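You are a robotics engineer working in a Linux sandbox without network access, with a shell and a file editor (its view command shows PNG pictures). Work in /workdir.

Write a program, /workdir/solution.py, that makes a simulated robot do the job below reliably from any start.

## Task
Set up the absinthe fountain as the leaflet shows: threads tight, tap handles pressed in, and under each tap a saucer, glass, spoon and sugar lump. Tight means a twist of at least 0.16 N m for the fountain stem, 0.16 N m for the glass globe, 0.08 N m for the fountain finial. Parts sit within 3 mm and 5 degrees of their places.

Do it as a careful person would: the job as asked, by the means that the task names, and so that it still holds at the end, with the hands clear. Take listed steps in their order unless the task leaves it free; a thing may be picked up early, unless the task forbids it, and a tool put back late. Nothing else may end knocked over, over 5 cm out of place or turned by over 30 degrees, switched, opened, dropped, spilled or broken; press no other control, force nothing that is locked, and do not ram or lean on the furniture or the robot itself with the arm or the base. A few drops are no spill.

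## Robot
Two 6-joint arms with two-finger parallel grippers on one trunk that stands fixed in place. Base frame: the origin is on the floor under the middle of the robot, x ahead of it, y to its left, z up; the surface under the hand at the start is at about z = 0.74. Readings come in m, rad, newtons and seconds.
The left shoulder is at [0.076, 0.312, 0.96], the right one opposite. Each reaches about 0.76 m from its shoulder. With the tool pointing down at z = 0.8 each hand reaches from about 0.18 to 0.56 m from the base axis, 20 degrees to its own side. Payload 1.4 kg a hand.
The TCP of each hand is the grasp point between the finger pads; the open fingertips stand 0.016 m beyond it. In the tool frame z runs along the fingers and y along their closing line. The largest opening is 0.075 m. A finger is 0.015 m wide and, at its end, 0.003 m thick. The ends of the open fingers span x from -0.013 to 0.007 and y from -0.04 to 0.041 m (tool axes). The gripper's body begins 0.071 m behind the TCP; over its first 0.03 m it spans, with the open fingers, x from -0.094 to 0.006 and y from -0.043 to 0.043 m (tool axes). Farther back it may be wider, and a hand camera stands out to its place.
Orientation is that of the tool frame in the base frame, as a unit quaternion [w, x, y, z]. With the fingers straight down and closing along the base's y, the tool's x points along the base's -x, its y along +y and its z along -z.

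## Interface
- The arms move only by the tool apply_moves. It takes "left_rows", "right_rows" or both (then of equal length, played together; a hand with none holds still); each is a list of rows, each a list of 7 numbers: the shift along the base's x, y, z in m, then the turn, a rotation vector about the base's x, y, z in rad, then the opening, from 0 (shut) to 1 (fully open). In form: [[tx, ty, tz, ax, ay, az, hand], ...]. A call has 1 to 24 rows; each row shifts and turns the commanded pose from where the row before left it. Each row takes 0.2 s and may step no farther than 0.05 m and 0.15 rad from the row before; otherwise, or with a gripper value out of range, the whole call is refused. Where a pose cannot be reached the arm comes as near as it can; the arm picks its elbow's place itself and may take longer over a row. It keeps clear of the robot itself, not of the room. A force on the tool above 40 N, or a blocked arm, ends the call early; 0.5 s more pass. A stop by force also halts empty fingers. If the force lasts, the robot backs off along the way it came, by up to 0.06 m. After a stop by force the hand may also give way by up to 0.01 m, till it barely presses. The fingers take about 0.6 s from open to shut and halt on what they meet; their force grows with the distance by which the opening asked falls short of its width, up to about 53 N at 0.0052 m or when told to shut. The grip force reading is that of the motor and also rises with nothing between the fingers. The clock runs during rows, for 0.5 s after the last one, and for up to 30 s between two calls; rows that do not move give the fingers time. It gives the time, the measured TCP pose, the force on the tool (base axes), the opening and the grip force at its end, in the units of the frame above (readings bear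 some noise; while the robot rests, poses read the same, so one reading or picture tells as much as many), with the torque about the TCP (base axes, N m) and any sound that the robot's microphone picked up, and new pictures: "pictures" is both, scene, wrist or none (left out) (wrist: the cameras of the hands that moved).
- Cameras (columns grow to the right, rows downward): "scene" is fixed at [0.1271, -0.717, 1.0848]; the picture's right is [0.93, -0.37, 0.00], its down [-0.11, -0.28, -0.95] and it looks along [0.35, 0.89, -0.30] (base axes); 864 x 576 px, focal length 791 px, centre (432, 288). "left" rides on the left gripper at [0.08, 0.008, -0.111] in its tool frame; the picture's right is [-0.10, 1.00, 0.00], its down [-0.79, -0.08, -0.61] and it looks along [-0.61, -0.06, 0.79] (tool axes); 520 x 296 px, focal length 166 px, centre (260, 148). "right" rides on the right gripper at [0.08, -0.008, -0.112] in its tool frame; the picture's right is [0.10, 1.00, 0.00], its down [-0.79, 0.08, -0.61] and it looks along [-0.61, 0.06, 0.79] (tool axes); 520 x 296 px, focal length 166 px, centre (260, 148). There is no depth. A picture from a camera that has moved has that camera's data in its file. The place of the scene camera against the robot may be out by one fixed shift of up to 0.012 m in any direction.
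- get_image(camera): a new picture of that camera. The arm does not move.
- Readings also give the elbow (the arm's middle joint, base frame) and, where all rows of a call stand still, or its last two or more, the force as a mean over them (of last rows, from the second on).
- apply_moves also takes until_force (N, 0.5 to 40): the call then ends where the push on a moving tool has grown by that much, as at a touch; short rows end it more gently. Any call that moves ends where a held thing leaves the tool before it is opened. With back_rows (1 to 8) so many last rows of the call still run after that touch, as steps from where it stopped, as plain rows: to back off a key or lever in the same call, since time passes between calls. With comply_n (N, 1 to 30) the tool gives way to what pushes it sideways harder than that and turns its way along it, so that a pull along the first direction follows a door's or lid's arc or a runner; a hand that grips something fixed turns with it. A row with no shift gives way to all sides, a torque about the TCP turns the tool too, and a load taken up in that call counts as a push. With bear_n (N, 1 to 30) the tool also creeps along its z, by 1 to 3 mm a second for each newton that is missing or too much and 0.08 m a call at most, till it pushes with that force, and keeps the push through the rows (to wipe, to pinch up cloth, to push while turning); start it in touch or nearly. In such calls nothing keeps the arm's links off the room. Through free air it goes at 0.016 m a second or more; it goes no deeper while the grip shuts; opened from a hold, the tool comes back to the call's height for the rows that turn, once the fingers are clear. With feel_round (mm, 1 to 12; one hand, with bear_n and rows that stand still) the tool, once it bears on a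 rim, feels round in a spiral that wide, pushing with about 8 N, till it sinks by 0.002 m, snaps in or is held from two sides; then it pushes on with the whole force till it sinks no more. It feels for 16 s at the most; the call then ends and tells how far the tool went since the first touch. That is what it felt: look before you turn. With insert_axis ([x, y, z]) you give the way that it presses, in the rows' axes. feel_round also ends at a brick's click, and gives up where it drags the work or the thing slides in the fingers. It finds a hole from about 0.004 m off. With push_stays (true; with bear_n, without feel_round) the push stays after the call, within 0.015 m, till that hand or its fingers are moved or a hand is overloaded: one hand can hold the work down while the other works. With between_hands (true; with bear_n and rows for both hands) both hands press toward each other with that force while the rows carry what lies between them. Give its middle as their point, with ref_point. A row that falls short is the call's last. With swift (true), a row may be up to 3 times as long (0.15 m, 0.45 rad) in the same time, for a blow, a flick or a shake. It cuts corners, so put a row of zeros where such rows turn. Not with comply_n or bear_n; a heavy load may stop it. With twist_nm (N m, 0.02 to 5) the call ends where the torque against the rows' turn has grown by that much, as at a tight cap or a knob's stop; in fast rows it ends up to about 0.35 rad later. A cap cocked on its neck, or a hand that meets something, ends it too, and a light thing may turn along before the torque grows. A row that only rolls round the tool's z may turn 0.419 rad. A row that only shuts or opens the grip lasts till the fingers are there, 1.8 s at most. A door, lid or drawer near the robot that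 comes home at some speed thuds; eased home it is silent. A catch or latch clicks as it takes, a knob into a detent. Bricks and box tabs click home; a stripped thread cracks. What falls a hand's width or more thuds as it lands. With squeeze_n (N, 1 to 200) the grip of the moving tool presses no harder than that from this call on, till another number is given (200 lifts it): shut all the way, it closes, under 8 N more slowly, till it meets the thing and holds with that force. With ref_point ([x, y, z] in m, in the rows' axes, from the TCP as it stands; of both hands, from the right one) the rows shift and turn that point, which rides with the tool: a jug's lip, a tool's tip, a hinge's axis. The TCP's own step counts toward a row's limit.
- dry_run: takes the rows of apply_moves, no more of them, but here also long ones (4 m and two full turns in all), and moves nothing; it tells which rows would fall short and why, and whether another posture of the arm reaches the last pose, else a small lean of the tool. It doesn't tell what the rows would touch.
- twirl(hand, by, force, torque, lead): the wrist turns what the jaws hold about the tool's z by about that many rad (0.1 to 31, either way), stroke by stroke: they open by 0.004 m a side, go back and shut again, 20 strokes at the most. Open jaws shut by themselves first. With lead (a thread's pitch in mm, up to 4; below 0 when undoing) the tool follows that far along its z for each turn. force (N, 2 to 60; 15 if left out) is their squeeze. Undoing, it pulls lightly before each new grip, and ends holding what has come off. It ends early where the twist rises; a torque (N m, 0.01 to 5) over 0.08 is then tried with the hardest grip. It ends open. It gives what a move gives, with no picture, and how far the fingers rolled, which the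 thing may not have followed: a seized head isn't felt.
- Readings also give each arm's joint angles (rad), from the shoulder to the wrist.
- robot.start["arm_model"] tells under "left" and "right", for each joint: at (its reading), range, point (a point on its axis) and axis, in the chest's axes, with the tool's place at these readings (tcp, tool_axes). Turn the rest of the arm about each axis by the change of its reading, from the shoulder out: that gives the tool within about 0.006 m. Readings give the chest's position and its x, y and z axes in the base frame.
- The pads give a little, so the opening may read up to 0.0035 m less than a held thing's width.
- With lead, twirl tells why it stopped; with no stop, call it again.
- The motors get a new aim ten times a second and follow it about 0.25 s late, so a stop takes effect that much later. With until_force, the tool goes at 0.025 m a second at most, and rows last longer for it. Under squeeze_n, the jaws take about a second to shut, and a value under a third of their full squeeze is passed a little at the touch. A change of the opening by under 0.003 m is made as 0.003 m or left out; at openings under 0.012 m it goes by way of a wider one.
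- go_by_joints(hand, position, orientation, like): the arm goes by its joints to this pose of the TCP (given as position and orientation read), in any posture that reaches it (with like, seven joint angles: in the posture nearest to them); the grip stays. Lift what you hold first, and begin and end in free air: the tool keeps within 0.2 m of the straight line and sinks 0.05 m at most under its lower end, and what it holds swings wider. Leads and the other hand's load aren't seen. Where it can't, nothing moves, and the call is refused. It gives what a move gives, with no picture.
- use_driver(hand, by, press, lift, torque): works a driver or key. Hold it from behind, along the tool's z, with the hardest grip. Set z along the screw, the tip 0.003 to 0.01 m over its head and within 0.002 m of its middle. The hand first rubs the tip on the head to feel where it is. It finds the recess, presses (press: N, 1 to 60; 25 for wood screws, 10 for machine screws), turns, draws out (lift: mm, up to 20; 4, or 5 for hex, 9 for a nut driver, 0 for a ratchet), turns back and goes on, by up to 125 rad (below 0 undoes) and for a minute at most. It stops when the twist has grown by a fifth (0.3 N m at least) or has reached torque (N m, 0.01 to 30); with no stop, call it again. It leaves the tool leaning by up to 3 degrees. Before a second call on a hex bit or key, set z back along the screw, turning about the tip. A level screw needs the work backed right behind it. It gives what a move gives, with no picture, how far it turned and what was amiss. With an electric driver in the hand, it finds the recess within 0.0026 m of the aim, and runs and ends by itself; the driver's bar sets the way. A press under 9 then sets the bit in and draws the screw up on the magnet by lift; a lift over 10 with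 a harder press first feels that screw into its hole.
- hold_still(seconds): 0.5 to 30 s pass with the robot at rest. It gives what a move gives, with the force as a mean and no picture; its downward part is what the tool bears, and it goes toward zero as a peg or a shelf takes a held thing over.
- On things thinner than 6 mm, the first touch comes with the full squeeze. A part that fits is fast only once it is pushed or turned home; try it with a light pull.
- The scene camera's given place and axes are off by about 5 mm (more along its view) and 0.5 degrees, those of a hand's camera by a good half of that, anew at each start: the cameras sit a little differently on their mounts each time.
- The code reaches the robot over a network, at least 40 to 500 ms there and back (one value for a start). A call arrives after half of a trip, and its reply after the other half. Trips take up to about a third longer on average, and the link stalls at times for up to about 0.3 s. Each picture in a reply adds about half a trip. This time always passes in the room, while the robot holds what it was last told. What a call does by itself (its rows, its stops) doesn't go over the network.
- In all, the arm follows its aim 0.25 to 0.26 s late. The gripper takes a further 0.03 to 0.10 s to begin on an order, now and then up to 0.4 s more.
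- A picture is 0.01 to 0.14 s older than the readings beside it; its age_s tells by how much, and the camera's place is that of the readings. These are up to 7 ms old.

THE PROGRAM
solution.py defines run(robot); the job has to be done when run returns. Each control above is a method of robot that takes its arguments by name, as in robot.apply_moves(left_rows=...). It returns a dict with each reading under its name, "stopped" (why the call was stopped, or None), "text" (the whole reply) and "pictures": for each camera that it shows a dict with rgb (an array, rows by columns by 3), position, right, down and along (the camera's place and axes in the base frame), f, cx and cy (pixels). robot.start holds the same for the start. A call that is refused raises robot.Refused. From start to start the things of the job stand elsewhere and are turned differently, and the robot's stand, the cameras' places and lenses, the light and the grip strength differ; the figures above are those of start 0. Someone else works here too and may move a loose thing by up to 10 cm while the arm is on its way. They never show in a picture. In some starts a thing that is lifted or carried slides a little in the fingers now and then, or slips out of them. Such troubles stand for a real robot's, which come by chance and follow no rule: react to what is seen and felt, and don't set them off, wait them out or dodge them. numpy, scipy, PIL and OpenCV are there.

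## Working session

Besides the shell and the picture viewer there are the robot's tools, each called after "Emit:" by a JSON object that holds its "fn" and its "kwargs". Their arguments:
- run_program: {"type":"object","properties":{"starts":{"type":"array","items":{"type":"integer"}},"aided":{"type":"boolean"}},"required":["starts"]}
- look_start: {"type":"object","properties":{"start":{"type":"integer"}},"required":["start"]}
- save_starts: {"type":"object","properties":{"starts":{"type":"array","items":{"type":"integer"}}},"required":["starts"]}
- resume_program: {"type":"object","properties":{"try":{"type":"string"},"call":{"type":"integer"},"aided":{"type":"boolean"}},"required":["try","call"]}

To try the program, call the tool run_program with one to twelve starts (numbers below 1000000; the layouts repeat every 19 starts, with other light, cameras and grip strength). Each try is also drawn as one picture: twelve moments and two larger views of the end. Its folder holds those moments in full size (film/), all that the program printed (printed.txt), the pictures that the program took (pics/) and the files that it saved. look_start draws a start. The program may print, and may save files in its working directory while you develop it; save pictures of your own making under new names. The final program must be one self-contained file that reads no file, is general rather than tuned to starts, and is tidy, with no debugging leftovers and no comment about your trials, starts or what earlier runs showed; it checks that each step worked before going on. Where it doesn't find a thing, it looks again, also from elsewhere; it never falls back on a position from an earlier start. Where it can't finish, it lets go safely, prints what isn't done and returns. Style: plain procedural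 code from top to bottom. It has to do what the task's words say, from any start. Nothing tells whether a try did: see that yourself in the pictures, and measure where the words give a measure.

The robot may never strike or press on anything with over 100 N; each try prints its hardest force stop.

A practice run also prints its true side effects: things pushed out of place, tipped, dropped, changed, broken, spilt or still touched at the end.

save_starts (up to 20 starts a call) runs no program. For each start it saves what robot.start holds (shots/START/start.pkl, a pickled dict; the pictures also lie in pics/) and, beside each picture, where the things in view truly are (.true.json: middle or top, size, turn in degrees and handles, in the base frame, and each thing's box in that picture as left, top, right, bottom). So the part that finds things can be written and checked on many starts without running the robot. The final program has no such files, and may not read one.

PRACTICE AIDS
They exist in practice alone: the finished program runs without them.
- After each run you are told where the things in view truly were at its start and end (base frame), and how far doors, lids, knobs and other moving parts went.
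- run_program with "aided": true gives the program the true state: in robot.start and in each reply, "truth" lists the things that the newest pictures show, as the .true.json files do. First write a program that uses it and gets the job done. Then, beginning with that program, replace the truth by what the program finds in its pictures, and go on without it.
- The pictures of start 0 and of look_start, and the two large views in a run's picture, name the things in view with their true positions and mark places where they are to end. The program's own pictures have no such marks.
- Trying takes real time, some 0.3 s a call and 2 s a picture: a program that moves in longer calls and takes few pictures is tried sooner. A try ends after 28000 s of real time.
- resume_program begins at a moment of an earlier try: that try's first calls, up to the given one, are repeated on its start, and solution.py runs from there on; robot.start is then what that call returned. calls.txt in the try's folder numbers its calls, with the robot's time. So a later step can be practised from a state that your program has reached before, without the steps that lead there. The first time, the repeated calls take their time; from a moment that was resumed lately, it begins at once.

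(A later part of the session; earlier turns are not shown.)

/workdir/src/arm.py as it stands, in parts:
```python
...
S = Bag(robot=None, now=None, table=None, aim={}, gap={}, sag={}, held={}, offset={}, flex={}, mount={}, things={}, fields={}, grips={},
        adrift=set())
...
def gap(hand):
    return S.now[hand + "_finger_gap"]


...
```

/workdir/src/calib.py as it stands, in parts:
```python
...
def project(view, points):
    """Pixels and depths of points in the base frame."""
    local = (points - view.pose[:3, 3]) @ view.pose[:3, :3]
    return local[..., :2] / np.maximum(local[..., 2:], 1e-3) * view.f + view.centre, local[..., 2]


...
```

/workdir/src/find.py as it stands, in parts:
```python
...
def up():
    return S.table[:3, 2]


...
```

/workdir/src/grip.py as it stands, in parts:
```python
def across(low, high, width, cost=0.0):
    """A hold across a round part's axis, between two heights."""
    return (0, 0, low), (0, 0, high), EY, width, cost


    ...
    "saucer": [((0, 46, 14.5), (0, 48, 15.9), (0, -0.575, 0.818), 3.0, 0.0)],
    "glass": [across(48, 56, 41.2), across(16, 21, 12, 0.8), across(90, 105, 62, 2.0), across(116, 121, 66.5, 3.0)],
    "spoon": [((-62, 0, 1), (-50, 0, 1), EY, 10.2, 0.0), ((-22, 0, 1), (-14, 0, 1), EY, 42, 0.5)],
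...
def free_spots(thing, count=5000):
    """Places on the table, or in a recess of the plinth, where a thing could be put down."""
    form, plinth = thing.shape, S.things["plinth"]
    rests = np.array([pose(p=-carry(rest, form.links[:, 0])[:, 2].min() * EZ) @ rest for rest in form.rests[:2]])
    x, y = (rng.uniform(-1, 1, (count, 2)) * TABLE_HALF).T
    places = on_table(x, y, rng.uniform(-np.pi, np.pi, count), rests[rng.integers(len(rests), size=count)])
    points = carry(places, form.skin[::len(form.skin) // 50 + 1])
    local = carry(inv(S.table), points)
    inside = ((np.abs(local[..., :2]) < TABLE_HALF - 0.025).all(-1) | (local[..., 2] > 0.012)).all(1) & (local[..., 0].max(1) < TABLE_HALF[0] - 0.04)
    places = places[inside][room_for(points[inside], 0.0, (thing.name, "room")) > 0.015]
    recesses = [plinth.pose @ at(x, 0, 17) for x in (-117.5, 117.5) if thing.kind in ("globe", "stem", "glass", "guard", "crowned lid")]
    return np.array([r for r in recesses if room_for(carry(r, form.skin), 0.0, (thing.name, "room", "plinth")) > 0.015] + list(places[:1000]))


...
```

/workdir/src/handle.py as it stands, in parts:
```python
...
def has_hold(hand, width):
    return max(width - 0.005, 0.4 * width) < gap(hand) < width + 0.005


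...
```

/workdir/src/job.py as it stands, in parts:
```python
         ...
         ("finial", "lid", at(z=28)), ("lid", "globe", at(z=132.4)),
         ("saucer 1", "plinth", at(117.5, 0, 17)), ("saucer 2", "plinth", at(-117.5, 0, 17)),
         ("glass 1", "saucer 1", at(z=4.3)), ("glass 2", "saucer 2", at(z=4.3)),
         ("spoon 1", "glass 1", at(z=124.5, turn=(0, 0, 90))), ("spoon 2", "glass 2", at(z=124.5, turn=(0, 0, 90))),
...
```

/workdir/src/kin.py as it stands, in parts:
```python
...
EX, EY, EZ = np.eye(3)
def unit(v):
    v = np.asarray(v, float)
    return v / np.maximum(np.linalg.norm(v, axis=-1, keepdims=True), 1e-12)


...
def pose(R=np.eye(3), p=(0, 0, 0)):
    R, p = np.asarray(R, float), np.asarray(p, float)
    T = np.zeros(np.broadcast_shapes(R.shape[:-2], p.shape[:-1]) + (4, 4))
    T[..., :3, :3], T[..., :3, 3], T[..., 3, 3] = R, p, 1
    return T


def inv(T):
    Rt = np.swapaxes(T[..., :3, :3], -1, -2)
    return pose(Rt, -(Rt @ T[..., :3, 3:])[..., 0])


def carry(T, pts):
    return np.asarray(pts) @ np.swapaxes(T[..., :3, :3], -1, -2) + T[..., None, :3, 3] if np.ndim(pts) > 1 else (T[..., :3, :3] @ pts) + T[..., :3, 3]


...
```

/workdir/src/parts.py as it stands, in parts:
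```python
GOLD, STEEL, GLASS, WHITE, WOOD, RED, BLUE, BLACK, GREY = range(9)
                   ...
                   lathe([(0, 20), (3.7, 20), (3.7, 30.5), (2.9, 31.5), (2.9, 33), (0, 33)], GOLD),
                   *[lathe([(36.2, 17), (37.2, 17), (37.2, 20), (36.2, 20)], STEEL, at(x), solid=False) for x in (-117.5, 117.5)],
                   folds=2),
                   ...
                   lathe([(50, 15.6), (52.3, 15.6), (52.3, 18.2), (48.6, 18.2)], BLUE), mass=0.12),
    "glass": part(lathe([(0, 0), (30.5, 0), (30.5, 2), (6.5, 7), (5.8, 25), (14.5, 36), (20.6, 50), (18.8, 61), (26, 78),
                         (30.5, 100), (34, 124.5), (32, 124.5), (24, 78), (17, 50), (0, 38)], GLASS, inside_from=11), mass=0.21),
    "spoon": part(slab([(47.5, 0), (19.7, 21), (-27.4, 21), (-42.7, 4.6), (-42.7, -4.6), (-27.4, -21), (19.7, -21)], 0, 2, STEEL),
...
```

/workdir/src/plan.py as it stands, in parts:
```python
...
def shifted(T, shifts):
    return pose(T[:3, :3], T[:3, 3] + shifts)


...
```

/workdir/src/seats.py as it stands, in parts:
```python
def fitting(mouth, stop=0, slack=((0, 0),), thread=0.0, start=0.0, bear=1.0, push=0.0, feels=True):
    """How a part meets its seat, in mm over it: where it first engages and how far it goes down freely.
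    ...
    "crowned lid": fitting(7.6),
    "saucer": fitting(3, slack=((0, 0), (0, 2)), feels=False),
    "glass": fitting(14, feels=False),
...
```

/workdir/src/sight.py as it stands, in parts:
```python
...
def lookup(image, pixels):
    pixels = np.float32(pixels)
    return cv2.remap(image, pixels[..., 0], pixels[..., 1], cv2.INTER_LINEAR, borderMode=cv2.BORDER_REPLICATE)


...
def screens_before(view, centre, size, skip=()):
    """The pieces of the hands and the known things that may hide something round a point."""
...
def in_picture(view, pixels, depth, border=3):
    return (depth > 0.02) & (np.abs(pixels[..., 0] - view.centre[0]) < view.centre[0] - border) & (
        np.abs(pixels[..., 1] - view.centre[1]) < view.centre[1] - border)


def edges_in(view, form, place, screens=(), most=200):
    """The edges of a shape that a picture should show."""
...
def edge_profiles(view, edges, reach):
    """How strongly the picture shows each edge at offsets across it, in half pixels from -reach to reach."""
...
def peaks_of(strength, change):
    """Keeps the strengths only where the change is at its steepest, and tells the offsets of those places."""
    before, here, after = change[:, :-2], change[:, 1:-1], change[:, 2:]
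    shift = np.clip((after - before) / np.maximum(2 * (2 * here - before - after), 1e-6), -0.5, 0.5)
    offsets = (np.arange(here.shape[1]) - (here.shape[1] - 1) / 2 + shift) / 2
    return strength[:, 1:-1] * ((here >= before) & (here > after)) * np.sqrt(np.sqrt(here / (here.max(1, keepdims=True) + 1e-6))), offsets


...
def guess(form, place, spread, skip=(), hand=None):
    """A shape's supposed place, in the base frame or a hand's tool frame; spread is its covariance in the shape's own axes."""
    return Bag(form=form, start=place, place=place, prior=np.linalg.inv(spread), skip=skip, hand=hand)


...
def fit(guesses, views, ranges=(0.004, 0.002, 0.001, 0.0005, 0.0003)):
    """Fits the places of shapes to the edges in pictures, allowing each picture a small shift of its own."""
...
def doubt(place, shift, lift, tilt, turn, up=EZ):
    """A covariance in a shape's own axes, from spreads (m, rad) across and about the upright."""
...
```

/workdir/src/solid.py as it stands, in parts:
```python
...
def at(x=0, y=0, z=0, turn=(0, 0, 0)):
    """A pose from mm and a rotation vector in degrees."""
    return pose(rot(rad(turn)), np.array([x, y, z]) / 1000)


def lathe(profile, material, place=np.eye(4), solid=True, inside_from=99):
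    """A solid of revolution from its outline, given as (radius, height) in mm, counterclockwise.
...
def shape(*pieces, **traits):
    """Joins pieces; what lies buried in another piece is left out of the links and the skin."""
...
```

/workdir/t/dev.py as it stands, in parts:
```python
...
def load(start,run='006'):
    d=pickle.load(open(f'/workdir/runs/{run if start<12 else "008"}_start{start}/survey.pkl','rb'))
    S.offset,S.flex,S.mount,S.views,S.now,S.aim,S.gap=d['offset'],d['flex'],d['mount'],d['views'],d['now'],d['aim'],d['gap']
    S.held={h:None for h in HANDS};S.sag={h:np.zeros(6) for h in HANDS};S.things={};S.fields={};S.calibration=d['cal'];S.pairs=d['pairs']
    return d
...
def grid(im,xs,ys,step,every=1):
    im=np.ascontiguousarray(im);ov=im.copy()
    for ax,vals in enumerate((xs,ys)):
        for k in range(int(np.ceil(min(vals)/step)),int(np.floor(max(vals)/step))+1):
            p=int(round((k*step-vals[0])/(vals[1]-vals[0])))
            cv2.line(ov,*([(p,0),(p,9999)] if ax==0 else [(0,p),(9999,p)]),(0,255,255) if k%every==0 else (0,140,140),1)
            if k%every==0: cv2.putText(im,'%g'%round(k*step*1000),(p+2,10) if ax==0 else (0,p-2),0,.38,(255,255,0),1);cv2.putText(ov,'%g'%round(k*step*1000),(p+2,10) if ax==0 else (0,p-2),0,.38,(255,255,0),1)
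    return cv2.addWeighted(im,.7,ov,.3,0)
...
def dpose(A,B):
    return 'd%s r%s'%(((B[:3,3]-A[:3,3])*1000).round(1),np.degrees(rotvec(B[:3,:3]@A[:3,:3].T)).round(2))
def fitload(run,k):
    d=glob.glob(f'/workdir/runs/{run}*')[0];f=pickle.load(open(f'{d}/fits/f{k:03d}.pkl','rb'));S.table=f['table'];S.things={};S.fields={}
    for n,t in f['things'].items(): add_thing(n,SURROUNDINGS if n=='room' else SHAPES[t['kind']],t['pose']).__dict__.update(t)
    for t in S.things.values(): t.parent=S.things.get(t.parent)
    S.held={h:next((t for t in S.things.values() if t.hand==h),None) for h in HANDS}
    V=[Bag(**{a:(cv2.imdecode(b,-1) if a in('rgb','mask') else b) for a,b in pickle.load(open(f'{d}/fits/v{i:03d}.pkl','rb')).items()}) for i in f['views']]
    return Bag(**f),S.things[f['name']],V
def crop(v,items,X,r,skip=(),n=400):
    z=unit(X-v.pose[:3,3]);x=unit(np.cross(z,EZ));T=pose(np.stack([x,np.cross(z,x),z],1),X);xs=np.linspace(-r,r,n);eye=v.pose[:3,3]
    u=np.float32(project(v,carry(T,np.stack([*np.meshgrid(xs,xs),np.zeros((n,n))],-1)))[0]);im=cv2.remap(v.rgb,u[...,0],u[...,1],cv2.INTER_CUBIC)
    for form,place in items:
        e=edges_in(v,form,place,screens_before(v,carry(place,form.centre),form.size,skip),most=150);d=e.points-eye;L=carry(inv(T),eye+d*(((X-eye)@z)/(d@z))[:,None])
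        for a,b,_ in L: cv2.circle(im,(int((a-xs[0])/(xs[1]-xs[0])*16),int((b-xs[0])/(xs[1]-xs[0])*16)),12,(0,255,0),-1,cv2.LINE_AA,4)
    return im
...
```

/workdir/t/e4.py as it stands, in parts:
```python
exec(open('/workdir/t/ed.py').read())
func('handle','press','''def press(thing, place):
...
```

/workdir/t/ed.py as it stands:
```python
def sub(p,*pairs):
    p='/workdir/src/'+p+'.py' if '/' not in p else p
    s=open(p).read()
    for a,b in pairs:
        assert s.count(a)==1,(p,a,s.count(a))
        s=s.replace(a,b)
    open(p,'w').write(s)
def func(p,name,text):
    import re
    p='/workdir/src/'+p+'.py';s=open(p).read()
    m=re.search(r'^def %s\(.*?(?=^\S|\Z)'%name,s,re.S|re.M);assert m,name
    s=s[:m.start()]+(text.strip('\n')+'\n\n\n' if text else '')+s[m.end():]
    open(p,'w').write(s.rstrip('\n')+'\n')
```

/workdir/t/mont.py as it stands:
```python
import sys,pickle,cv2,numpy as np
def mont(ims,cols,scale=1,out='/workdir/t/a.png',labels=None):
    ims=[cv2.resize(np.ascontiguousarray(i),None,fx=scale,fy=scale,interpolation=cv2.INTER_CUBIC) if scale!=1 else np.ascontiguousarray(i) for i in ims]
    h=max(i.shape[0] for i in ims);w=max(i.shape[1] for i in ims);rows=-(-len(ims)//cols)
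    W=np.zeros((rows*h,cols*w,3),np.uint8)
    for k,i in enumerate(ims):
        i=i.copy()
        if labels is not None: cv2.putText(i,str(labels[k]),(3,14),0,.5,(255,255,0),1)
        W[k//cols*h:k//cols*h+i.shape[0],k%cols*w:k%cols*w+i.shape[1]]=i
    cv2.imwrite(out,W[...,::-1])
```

View /workdir/t/a.png

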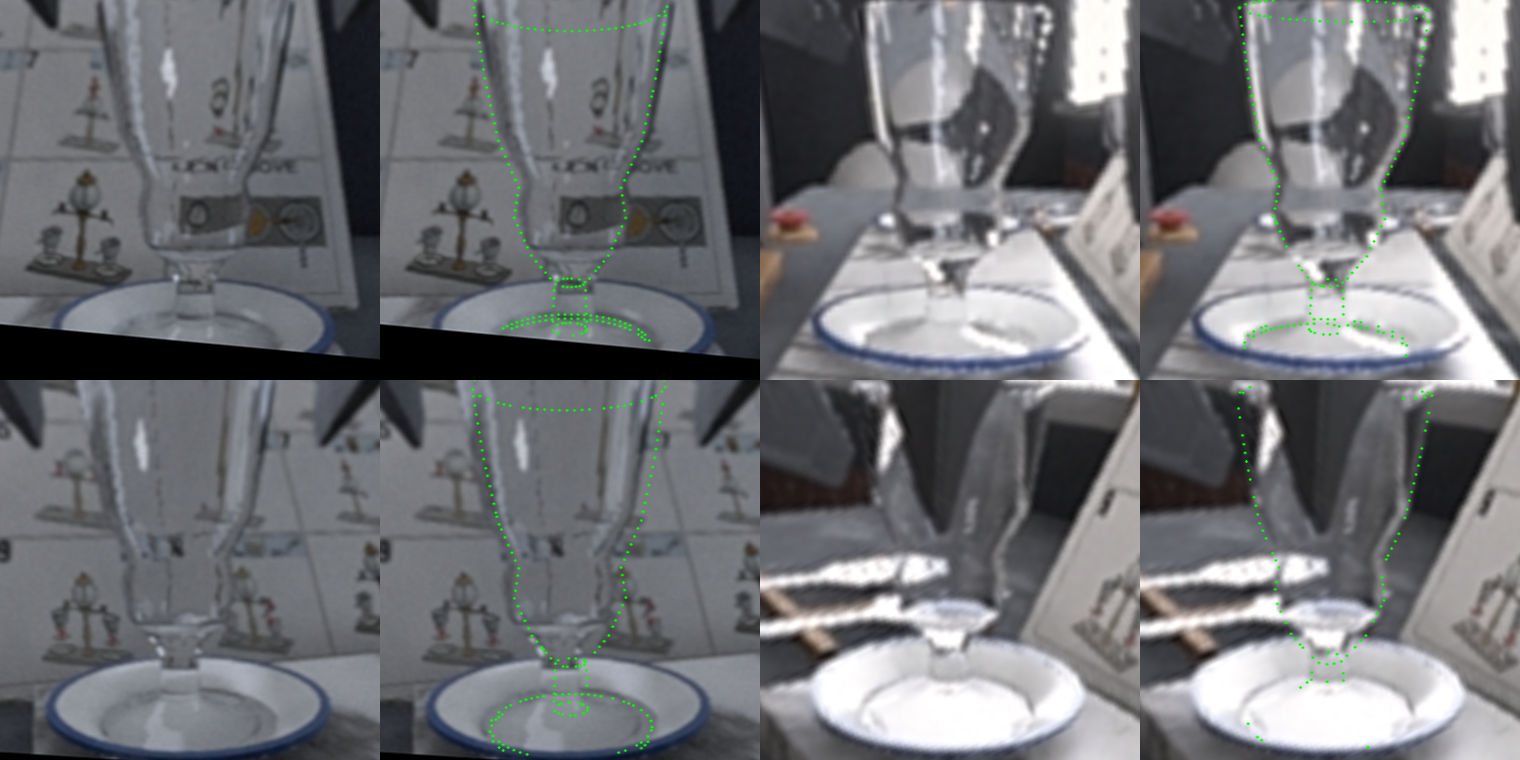

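View /workdir/runs/036_start5/film.png

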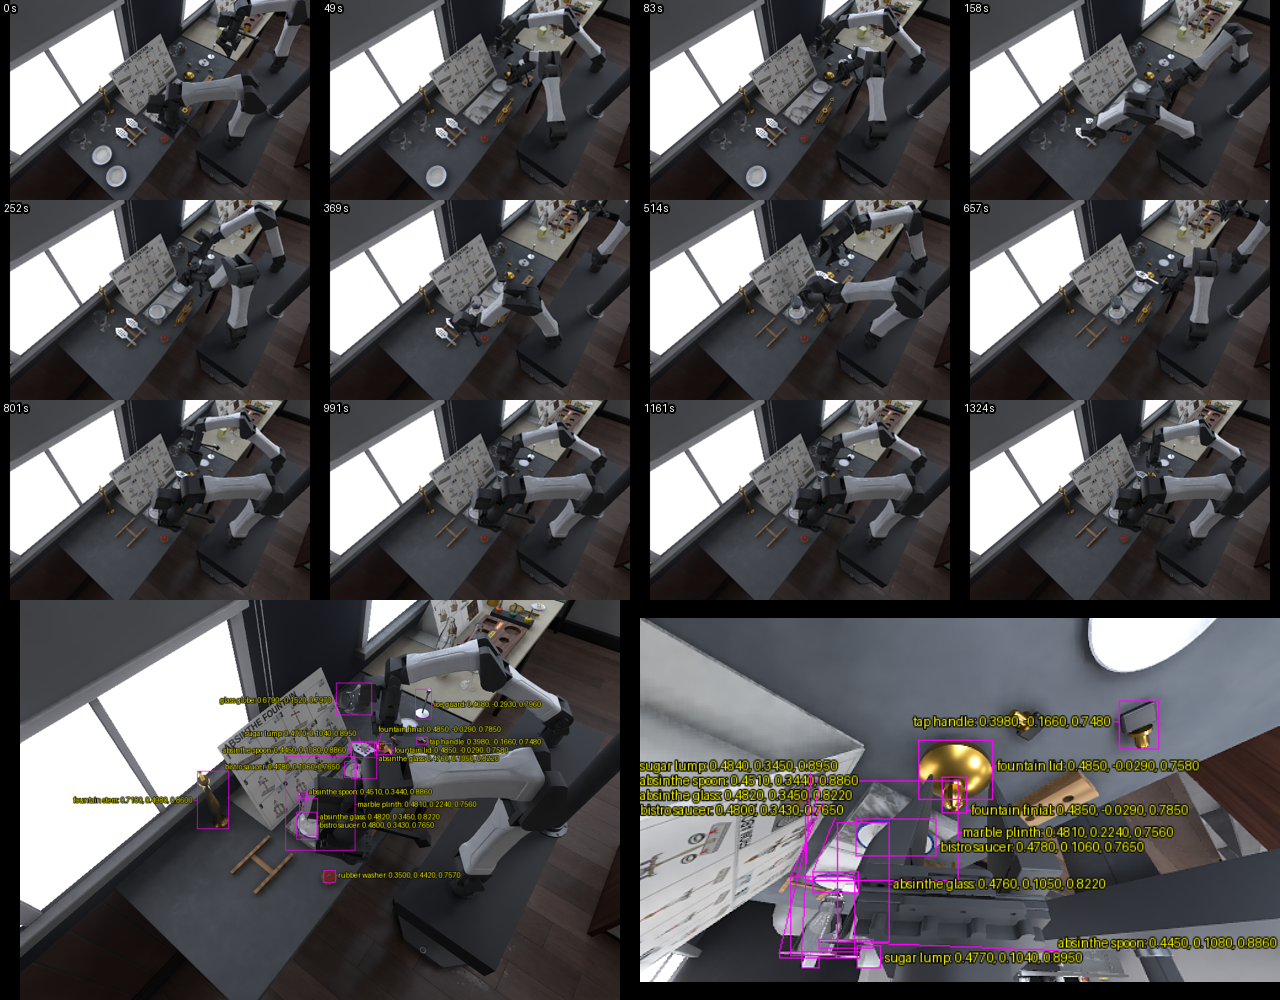

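```bash
cd /workdir; sed -n 1,162p src/solid.py | grep -v '^$' | sed -n 1,135p
```

```text
STRIDES = np.linspace(0, 1, 20)[1:] ** 1.5
def at(x=0, y=0, z=0, turn=(0, 0, 0)):
    """A pose from mm and a rotation vector in degrees."""
    return pose(rot(rad(turn)), np.array([x, y, z]) / 1000)
def lathe(profile, material, place=np.eye(4), solid=True, inside_from=99):
    """A solid of revolution from its outline, given as (radius, height) in mm, counterclockwise.
    Its links are pairs of surface points with their normals; a contour crosses those that turn away from the eye.
    The stretches of the outline from inside_from on show no contour.
    """
    outline = np.array(profile, float) / 1000
    ends = np.roll(outline, -1, 0)
    low, top, cell = np.array([0, outline[:, 1].min() - 0.006]), outline.max(0), 0.0004
    grid = np.stack(np.meshgrid(*[np.arange(a, b + 0.006, cell) for a, b in zip(low, top)], indexing="ij"), -1)
    distance, inside = np.full(grid.shape[:2], np.inf), np.zeros(grid.shape[:2], bool)
    spacing = np.clip(top[0] / 9, 0.0012, 0.0035)
    normals = unit(ends - outline)[:, ::-1] * (1, -1)
    rings = []
    for k, (a, b) in enumerate(zip(outline, ends)):
        if a[1] != b[1]:
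            inside ^= ((a[1] > grid[..., 1]) != (b[1] > grid[..., 1])) & (
                grid[..., 0] < a[0] + (grid[..., 1] - a[1]) * (b[0] - a[0]) / (b[1] - a[1]))
        if a[0] + b[0] > 0:
            along = np.clip((grid - a) @ (b - a) / ((b - a) @ (b - a)), 0, 1)
            distance = np.minimum(distance, norm(grid - a - along[..., None] * (b - a), axis=-1))
            first, last = [unit(normals[k] + n * (n @ normals[k] > 0.8)) for n in (normals[k - 1], normals[(k + 1) % len(normals)])]
            if k < inside_from:
                rings.append(np.linspace(np.r_[a, first], np.r_[b, last], int(norm(b - a) / spacing) + 2))
    rings = np.concatenate(rings + [rings[0][:1]] * int(outline[:, 0].min() > 0 and inside_from > len(outline)))
    turn = np.linspace(0, 2 * np.pi, int(2 * np.pi * top[0] / spacing) + 7)
    c, s = np.cos(turn)[:, None], np.sin(turn)[:, None]
    r, z, nr, nz = rings.T
    mesh = np.stack([r * c, r * s, z + 0 * c, nr * c, nr * s, nz + 0 * c], -1)
    links = np.concatenate([np.concatenate([mesh[1:, :-1], mesh[1:, 1:]], -1).reshape(-1, 12),
                            np.concatenate([mesh[:-1], mesh[1:]], -1).reshape(-1, 12)])
    links = links[(norm(links[:, :6] - links[:, 6:], axis=1) > 1e-6) & (norm(links[:, :2], axis=1) > 1e-4)]
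    return Bag(planes=None, place=place, material=material, solid=solid, links=links, skin=mesh[1:].reshape(-1, 6),
               table=np.float32(np.where(inside, -distance, distance)), low=low, cell=cell,
               box=np.array([[-top[0], -top[0], outline[:, 1].min()], [top[0], top[0], top[1]]]))
def hull(corners, material, place=np.eye(4), solid=True):
    """A convex solid from its corners in mm."""
    corners = np.array(corners, float) / 1000
    body = ConvexHull(corners)
    spacing = np.clip(np.ptp(corners, axis=0).max() / 60, 0.0015, 0.02)
    links, skin = [], []
    for k, (face, neighbours) in enumerate(zip(body.simplices, body.neighbors)):
        normal = body.equations[k, :3]
        for corner, neighbour in enumerate(neighbours):
            a, b = corners[np.delete(face, corner)]
            if neighbour > k and normal @ body.equations[neighbour, :3] < 0.9999:
                count = int(norm(b - a) / spacing) + 1
                links += [np.r_[p, normal, p, body.equations[neighbour, :3]] for p in a + np.outer(np.arange(count) + 0.5, b - a) / count]
        count = int(norm(np.cross(*(corners[face[1:]] - corners[face[0]]))) / (3 * spacing) ** 2) + 1
        skin.append(np.c_[rng.dirichlet(np.ones(3), count) @ corners[face], np.tile(normal, (count, 1))])
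    links = np.array(links)
    return Bag(planes=np.unique(body.equations.round(6), axis=0), place=place, material=material, solid=solid, links=links,
               skin=np.concatenate(skin + [np.c_[links[:, :3], unit(links[:, 3:6] + links[:, 9:])]]),
               box=np.array([corners.min(0), corners.max(0)]))
def slab(outline, bottom, top, material, place=np.eye(4)):
    return hull([(x, y, z) for x, y in outline for z in (bottom, top)], material, place)
def block(low, high, material, place=np.eye(4)):
    return slab([(x, y) for x in (low[0], high[0]) for y in (low[1], high[1])], low[2], high[2], material, place)
def rod(radius, bottom, top, material, place=np.eye(4), solid=True):
    return lathe([(0, bottom), (radius, bottom), (radius, top), (0, top)], material, place, solid)
def piece_distance(piece, p):
    if piece.planes is not None:
        outside = np.sqrt(np.maximum(np.maximum(piece.box[0] - p, p - piece.box[1]), 0) ** 2 @ np.ones(3))
        inside = (piece.planes[:, :3] @ p.T + piece.planes[:, 3:]).max(0)
        return np.where(outside > 0, np.maximum(outside, inside), inside)
    r, z = np.sqrt(p[:, 0] ** 2 + p[:, 1] ** 2) / piece.cell, (p[:, 2] - piece.low[1]) / piece.cell
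    i, j = np.minimum(r, len(piece.table) - 1), np.clip(z, 0, piece.table.shape[1] - 1)
    near, beyond = piece.table[(i + 0.5).astype(int), (j + 0.5).astype(int)], np.sqrt((r - i) ** 2 + (z - j) ** 2) * piece.cell
    return np.where(beyond > 0, np.sqrt(beyond * (beyond + 0.012) + near ** 2), near)
def pieces_distance(pieces, points):
    return np.min([piece_distance(p, (points - p.place[:3, 3]) @ p.place[:3, :3]) for p in pieces if p.solid] + [np.ones(len(points))], 0)
def thinned(points, spacing):
    """Indices that keep one of the points in each cell of a grid."""
    cells = np.floor(points / spacing).astype(np.int64)
    return np.unique(cells @ 10007 ** np.arange(points.shape[1]), return_index=True)[1]
def shape(*pieces, **traits):
    """Joins pieces; what lies buried in another piece is left out of the links and the skin."""
    links, skins, materials, paints = [], [], [], []
    for piece in pieces:
        R, rest = piece.place[:3, :3], [p for p in pieces if p is not piece]
        alike = [p for p in rest if p.material == piece.material]
        own = (piece.links.reshape(-1, 3) @ R.T).reshape(-1, 4, 3) + np.outer((1, 0, 1, 0), piece.place[:3, 3])
        lean = 0.0005 * (own[:, 1] - own[:, 3])
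        kept = (pieces_distance(rest, own[:, 0]) > -0.0004) & (
            np.minimum(pieces_distance(alike, own[:, 0] + lean), pieces_distance(alike, own[:, 0] - lean)) > -0.0002)
        links.append(own[kept])
        materials += [piece.material] * kept.sum()
        skin = np.c_[carry(piece.place, piece.skin[:, :3]), piece.skin[:, 3:] @ R.T]
        skins.append(skin[(pieces_distance(rest, skin[:, :3] + 0.001 * skin[:, 3:]) > 0) & piece.solid])
        paints += [piece.material] * len(skins[-1])
    links, skin = np.concatenate(links), np.concatenate(skins)
    box = np.array([f(np.r_[links[:, 0], skin[:, :3]], 0) for f in (np.min, np.max)])
    size = norm(box[1] - box[0]) / 2
    few = thinned(skin[:, :3], np.clip(size / 9, 0.003, 0.008))
    crease = (norm(links[:, 0] - links[:, 2], axis=1) < 1e-6) & ((links[:, 1] * links[:, 3]).sum(1) < 0.85)
    tangents = np.concatenate([links[:, 1::2], -(links[:, ::2] * links[:, 1::2]).sum(2, keepdims=True)], 2)
    return Bag(pieces=pieces, links=np.float32(links), tangents=np.float32(tangents.transpose(1, 2, 0)).copy(), crease=crease, materials=np.array(materials), skin=skin[few, :3],
               normals=skin[few, 3:], paints=np.array(paints)[few], centre=box.mean(0), size=size,
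               corners=np.stack(np.meshgrid(*box.T), -1).reshape(-1, 3), **traits)
def opaque(form, place, slack=0.0004):
    """The pieces of a shape that can hide something, each with its place and by how much it counts as thinner."""
    return [(piece, place @ piece.place, slack) for piece in form.pieces if piece.solid and piece.material != GLASS]
def blocked(screens, points, eye):
    """Which of the points some opaque pieces hide from the eye."""
    result = np.zeros(len(points), bool)
    for piece, frame, slack in screens:
        p, way = ((points - frame[:3, 3]) @ frame[:3, :3]).T, ((eye - points) @ frame[:3, :3]).T + 1e-12
        if piece.planes is None:
            a, b = (piece.box[0, :, None] + slack - p) / way, (piece.box[1, :, None] - slack - p) / way
            enter, leave = np.minimum(a, b).max(0, initial=0), np.maximum(a, b).min(0, initial=1)
        else:
            slope = piece.planes[:, :3] @ way
            cuts = -(piece.planes[:, :3] @ p + piece.planes[:, 3:] + slack) / slope
            enter, leave = np.where(slope < 0, cuts, 0).max(0, initial=0), np.where(slope >= 0, cuts, 1).min(0, initial=1)
        hit = np.nonzero((enter < leave) & ~result)[0]
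        if piece.planes is None and len(hit):
            steps = enter[hit, None] + (leave - enter)[hit, None] * STRIDES
            inner = piece_distance(piece, (p[:, hit, None] + steps * way[:, hit, None]).reshape(3, -1).T)
            hit = hit[inner.reshape(steps.shape).min(1) < -slack]
        result[hit] = True
    return result
def contour(form, place, eye):
    """Points on the edges that an eye sees of a shape: their outward normals, materials, and which are on an outline."""
    local = (eye - place[:3, 3]) @ place[:3, :3]
    a, b = np.float32([*local, 1]) @ form.tangents
    outline = (a > 0) != (b > 0)
    found = np.nonzero(outline | form.crease & ((a > 0) | (form.materials == GLASS)))[0]
    (p, n, q, m), a, b, outline = form.links[found].transpose(1, 0, 2), a[found], b[found], outline[found]
    share = np.where(outline, a / np.where(outline, a - b, 1), 0)[:, None]
    points = p + share * (q - p)
    normals = np.where(outline[:, None], n + share * (m - n), np.cross(np.cross(n, m), local - points))
    return carry(place, points), unit(normals) @ place[:3, :3].T, form.materials[found], outline
```

```bash
cd /workdir; cat > t/gl1.py <<'E'
exec(open('t/dev.py').read())
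data=[]
for run in ('036_start3','036_start5'):
    seen=set()
    for fn in sorted(glob.glob(f'runs/{run}/fits/f*.pkl'))[::-1]:
        d=pickle.load(open(fn,'rb'))
        if d['name'].startswith('glass') and d['hand'] is None:
            f,th,V=fitload(run,int(fn[-7:-4]))
            foot=carry(inv(S.table),f.place[:3,3]);foot[2]=0 if foot[2]<.01 else .0195
            P=pose(S.table[:3,:3],carry(S.table,foot))
            for i,v in zip(d['views'],V):
                if i not in seen: seen.add(i);data.append((v,P))
xs=np.arange(-.045,.04501,.00025);zs=np.arange(.135,-.005,-.00025)
tot=np.zeros((len(zs),len(xs)));cnt=tot.copy();ims=[]
for v,P in data:
    eye=carry(inv(P),v.pose[:3,3]);D=np.hypot(*eye[:2]);h=unit(np.r_[eye[:2],0]);s=np.cross(EZ,h)
    def grab(dx,tilt):
        X,Z=np.meshgrid(xs,zs);G=(X/np.sqrt(1-(X/D)**2)+dx+tilt*(Z-.06))[...,None]*s+Z[...,None]*EZ
        u,dd=project(v,carry(P,G));u=np.float32(u);ok=in_picture(v,u,dd)&(lookup(v.mask,u)==0)&(np.abs(Z-eye[2])/D<.6)
        im=np.float32(cv2.remap(v.rgb,u[...,0],u[...,1],cv2.INTER_CUBIC)).mean(-1)
        k=D/v.f/.00025
        g=np.hypot(cv2.Sobel(im,-1,1,0),.0*cv2.Sobel(im,-1,0,1))/8*k
        return g/(g+.04*(im+20)+v.grain)*ok,ok,im
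    if D>.2: continue
    g,ok,im=grab(0,0)
    if ok.mean()<.2: continue
    hp=(g-cv2.blur(g,(41,1)))*cv2.erode(np.uint8(ok),np.ones((1,21)))
    sc=[(np.roll(hp,-k,1)*np.roll(hp,-k,1)[:,::-1]).sum() for k in range(-20,21)]
    dx=(np.argmax(sc)-20)*.00025
    g,ok,im=grab(dx,0);tot+=g+g[:,::-1];cnt+=ok*1.+ok[:,::-1]
    print('%.0f %.1f %.2f'%(D*1000,dx*1000,ok.mean()),end=' | ');ims.append(im)
A=tot/(cnt+1e-3);A=np.uint8(np.clip((A-.2)/.5,0,1)*255)
A=cv2.cvtColor(cv2.resize(A,None,fx=1.8,fy=1.8),8)
X=np.linspace(xs[0],xs[-1],A.shape[1]);Z=np.linspace(zs[0],zs[-1],A.shape[0])
B=grid(A,X,Z,.005,2)
cv2.imwrite('t/a.png',np.concatenate([A[:,:A.shape[1]//2],B[:,A.shape[1]//2:]],1)[...,::-1])
E
python3 t/gl1.py
```

```text
193 2.0 0.95 | 142 -0.8 0.68 | 193 1.2 0.95 | 142 1.5 0.68 | 194 1.5 0.95 | 143 0.0 0.68 | 192 1.2 0.95 | 143 1.5 0.68 | 191 0.5 0.95 | 142 0.8 0.68 | 192 1.2 0.95 | 142 2.3 0.69 | 195 3.0 0.96 | 142 1.2 0.67 | 192 1.2 0.95 | 141 0.5 0.69 | 194 1.2 0.96 | 144 0.0 0.75 | 199 -1.5 0.53 | 199 -0.8 0.64 | 197 -1.2 0.61 | 195 0.0 0.70 | 194 0.8 0.68 | 187 -0.8 1.00 | 187 -0.2 0.99 | 134 0.2 0.89 | 185 1.0 0.92 | 180 -3.0 0.76 | 136 -1.0 0.84 | 
```

View /workdir/t/a.png

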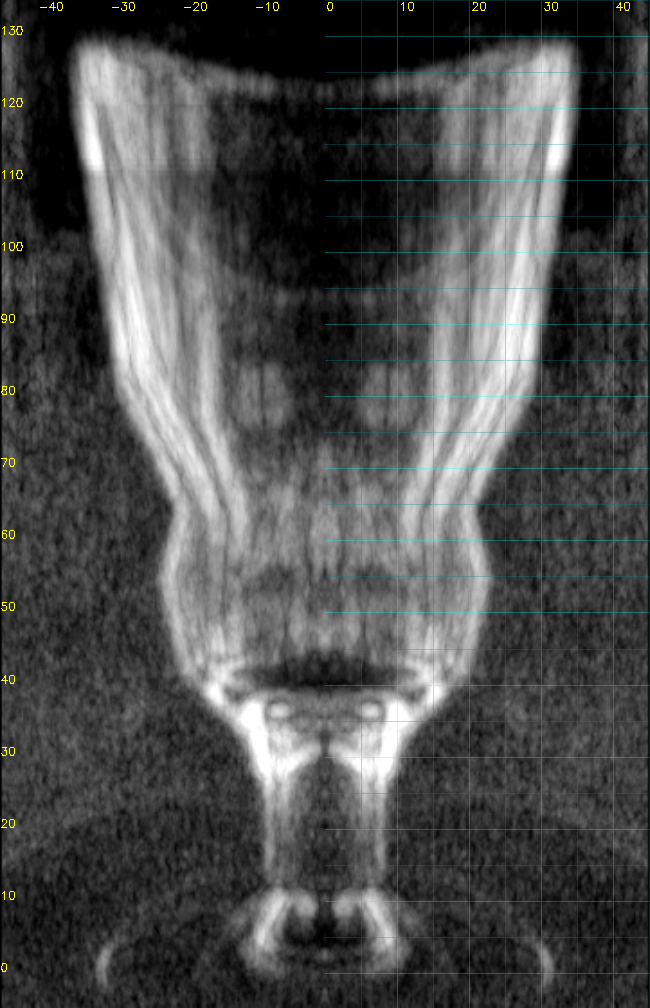

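```bash
cd /workdir; python3 - <<'E'
exec(open('/workdir/t/ed.py').read())
sub('parts',('''[(0, 0), (30.5, 0), (30.5, 2), (6.5, 7), (5.8, 25), (14.5, 36), (20.6, 50), (18.8, 61), (26, 78),
                         (30.5, 100), (34, 124.5), (32, 124.5), (24, 78), (17, 50), (0, 38)], GLASS, inside_from=11), mass=0.21)''',
'''[(0, 0), (31, 0), (31, 2.5), (10, 7), (7.5, 12), (7.5, 26), (11, 34), (19.5, 42), (22, 54), (19.7, 64), (28, 80),
                         (34, 125), (32, 125), (25, 80), (15, 60), (0, 42)], GLASS, inside_from=12), mass=0.21, balance=58)'''),
('lathe([(36.2, 17), (37.2, 17), (37.2, 20), (36.2, 20)]','lathe([(36.2, 15), (37.2, 15), (37.2, 20), (36.2, 20)]'))
sub('job',('at(117.5, 0, 17)','at(117.5, 0, 15)'),('at(-117.5, 0, 17)','at(-117.5, 0, 15)'),('z=124.5','z=125'),('z=4.3','z=4.5'))
sub('grip',('at(x, 0, 17)','at(x, 0, 15)'),('[across(48, 56, 41.2), across(16, 21, 12, 0.8), across(90, 105, 62, 2.0), across(116, 121, 66.5, 3.0)]','[across(44, 56, 45), across(17, 21, 16, 0.8), across(78, 105, 61, 1.0), across(116, 121, 67, 3.0)]'))
sub('handle',('< gap(hand) < width + 0.005','< gap(hand) < 1.1 * width + 0.004'))
sub('seats',('"saucer": fitting(3,','"saucer": fitting(5,'))
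E
cat > t/gl2.py <<'E'
exec(open('t/dev.py').read())
def bar(sc,xs):
    sc=np.array(sc);k=sc.argmax();o=sc[np.abs(xs-xs[k])>.0015].max()
    return '%5.1f(%.2f/%.2f)'%(xs[k]*1000,sc[k],o)
xs=np.arange(-.007,.00701,.00025)
for run,k,true in (('036_start5',47,(-2,-1)),('036_start5',64,(2,2))):
    f,th,V=fitload(run,k);g,sa,_=fitload(run,k+2)
    P=g.place@at(z=4.5);P[:3,:3]=S.table[:3,:3];P=shifted(P,np.r_[true,0]/1000)
    for v in V:
        s=unit(np.cross(EZ,v.pose[:3,3]-P[:3,3]));res={n:[] for n in 'ABC'}
        scr=screens_before(v,carry(P,th.shape.centre),.08,[th.name])
        for x in xs:
            e=edges_in(v,th.shape,shifted(P,x*s),scr,most=400);st,ch=edge_profiles(v,e,5);c=st.shape[1]//2;o=e.outline
            pk,off=peaks_of(st,ch)
            res['A'].append(st[o,c].mean());res['B'].append((st[o,c]-.7*st[o,c+4:c+9].mean(1)).mean());res['C'].append((pk*np.exp(-.5*(off/.7)**2)).max(1)[o].mean())
        print(k,v.hand,*[n+bar(r,xs) for n,r in res.items()],s.round(1))
    r=fit([guess(th.shape,g.place@at(z=4.5),doubt(P,.003,.001,.005,.08),[th.name])],V);print(dpose(P,r.place),r.each)
for run in ('036_start3','036_start5'):
  for fn in sorted(glob.glob(f'runs/{run}/fits/f*.pkl')):
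    d=pickle.load(open(fn,'rb'))
    if d['name'].startswith('glass') and d['what']=='place' and len(d['views'])==3:
        f,th,V=fitload(run,int(fn[-7:-4]));P=f.place;out=[]
        for v in V:
            s=unit(np.cross(EZ,v.pose[:3,3]-P[:3,3]));res={n:[] for n in 'ABC'}
            scr=screens_before(v,carry(P,th.shape.centre),.08,[th.name])
            for x in xs:
                e=edges_in(v,th.shape,shifted(P,x*s),scr,most=400);st,ch=edge_profiles(v,e,5);c=st.shape[1]//2;o=e.outline
                pk,off=peaks_of(st,ch)
                res['A'].append(st[o,c].mean());res['B'].append((st[o,c]-.7*st[o,c+4:c+9].mean(1)).mean());res['C'].append((pk*np.exp(-.5*(off/.7)**2)).max(1)[o].mean())
            out.append([n+bar(r,xs) for n,r in res.items()])
        print(run[-1],fn[-7:-4],*[x for t in zip(*out) for x in t])
E
python3 t/gl2.py
```

```text
47 left A  1.0(0.23/0.17) B  1.3(0.15/0.08) C  1.3(0.19/0.13) [-0. -1.  0.]
47 right A  3.5(0.37/0.34) B  3.3(0.28/0.26) C  3.5(0.27/0.25) [ 1.  0. -0.]
d[2.5 0.2 0.3] r[ -2.21  -0.4  -90.36] [0.147 0.269]
64 left A -1.5(0.24/0.20) B -1.5(0.16/0.10) C -1.2(0.20/0.14) [-0.3 -1.   0. ]
64 right A -0.5(0.34/0.31) B -0.2(0.25/0.21) C -0.5(0.28/0.25) [ 0.9 -0.5  0. ]
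d[-2.  -2.2 -0.1] r[ -2.06  -0.32 -90.36] [0.125 0.247]
3 036 A -0.7(0.31/0.29) A  1.0(0.25/0.23) A -0.5(0.18/0.17) B -0.7(0.27/0.24) B  1.5(0.19/0.16) B  1.0(0.10/0.10) C -0.5(0.25/0.20) C  1.3(0.18/0.15) C  1.0(0.13/0.13)
3 039 A -1.5(0.24/0.21) A  0.3(0.29/0.28) A  0.8(0.20/0.19) B -1.5(0.19/0.16) B  1.0(0.24/0.19) B  0.8(0.13/0.10) C -1.5(0.20/0.15) C  1.0(0.23/0.17) C  0.8(0.16/0.14)
3 042 A -1.5(0.27/0.25) A  1.3(0.29/0.26) A  1.5(0.19/0.18) B -1.0(0.23/0.20) B  1.3(0.24/0.18) B  1.3(0.12/0.09) C -1.2(0.22/0.17) C  1.3(0.24/0.17) C  1.5(0.16/0.14)
3 045 A -2.5(0.28/0.26) A  1.8(0.30/0.26) A  1.8(0.20/0.17) B -2.0(0.23/0.21) B  1.8(0.25/0.20) B  1.8(0.13/0.09) C -1.2(0.22/0.17) C  1.8(0.24/0.19) C  1.8(0.16/0.13)
3 048 A -2.0(0.21/0.18) A  0.5(0.28/0.24) A  1.5(0.17/0.17) B -2.0(0.16/0.14) B  0.5(0.23/0.17) B  1.5(0.10/0.08) C -2.0(0.16/0.14) C  0.8(0.23/0.17) C -1.2(0.14/0.14)
3 051 A -1.5(0.28/0.23) A  1.5(0.28/0.26) A -0.7(0.18/0.16) B -1.5(0.24/0.17) B  1.3(0.22/0.19) B  2.0(0.09/0.08) C -1.5(0.23/0.15) C  1.0(0.22/0.16) C -1.2(0.14/0.13)
3 054 A -1.7(0.28/0.25) A  1.8(0.30/0.26) A -0.2(0.20/0.18) B -1.7(0.24/0.21) B  1.8(0.24/0.18) B -0.2(0.13/0.09) C -1.5(0.24/0.17) C  1.5(0.24/0.17) C -0.2(0.16/0.13)
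3 057 A -1.2(0.16/0.15) A  1.3(0.29/0.26) A  0.8(0.19/0.18) B -1.2(0.12/0.09) B  1.3(0.24/0.18) B  0.8(0.12/0.10) C -0.7(0.14/0.12) C  1.3(0.22/0.17) C  1.5(0.16/0.14)
3 060 A -1.5(0.27/0.25) A  2.0(0.22/0.20) A -2.5(0.19/0.18) B -1.5(0.22/0.20) B  2.0(0.17/0.13) B  0.3(0.10/0.10) C -1.0(0.21/0.16) C  2.5(0.19/0.15) C  0.3(0.14/0.13)
5 036 A  0.8(0.37/0.34) A -3.7(0.50/0.40) A -1.2(0.35/0.22) B  0.3(0.20/0.17) B -3.7(0.47/0.32) B -1.2(0.30/0.14) C  0.5(0.32/0.25) C -3.5(0.41/0.25) C -1.5(0.28/0.13)
5 053 A  0.0(0.41/0.38) A -0.2(0.36/0.29) A  0.3(0.33/0.25) B -0.7(0.25/0.16) B -0.5(0.32/0.20) B  0.0(0.29/0.14) C -1.0(0.30/0.22) C -0.5(0.30/0.17) C -0.2(0.27/0.13)Traceback (most recent call last):
  File "<stdin>", line 7, in <module>
  File "<string>", line 5, in sub
AssertionError: ('/workdir/src/job.py', 'z=124.5', 2)
```

```bash
cd /workdir; sed -i 's/z=124.5/z=125/g; s/at(z=4.3)/at(z=4.5)/g; s/117.5, 0, 17)/117.5, 0, 15)/g' src/job.py; python3 - <<'E'
exec(open('/workdir/t/ed.py').read())
sub('grip',('at(x, 0, 17)','at(x, 0, 15)'),('[across(48, 56, 41.2), across(16, 21, 12, 0.8), across(90, 105, 62, 2.0), across(116, 121, 66.5, 3.0)]','[across(44, 56, 45), across(17, 21, 16, 0.8), across(78, 105, 61, 1.0), across(116, 121, 67, 3.0)]'))
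sub('handle',('< gap(hand) < width + 0.005','< gap(hand) < 1.1 * width + 0.004'))
sub('seats',('"saucer": fitting(3,','"saucer": fitting(5,'))
E
python3 - <<'E'
exec(open('t/dev.py').read())
rows=[]
for run,k,true in (('036_start5',47,(-2,-1)),('036_start5',64,(2,2))):
    f,th,V=fitload(run,k);g,sa,_=fitload(run,k+2);row=[]
    P=g.place@at(z=4.5);P[:3,:3]=S.table[:3,:3];P=shifted(P,np.r_[true,0]/1000)
    print(carry(inv(S.table),g.place[:3,3])*1000,g.place[:3,2],up())
    for v in V:
        X=carry(f.place,np.array([0,0,.055]))
        row+=[crop(v,[(th.shape,P),(sa.shape,g.place)],X,.075,(th.name,sa.name),n=560)]
    rows.append(np.concatenate(row,1))
cv2.imwrite('t/a.png',np.concatenate(rows,0)[...,::-1])
E
```

```text
[ -74.573 -117.336   15.058] [0.021 0.006 1.   ] [0.023 0.001 1.   ]
[-71.486 118.619  14.667] [0.02  0.004 1.   ] [0.023 0.001 1.   ]
```

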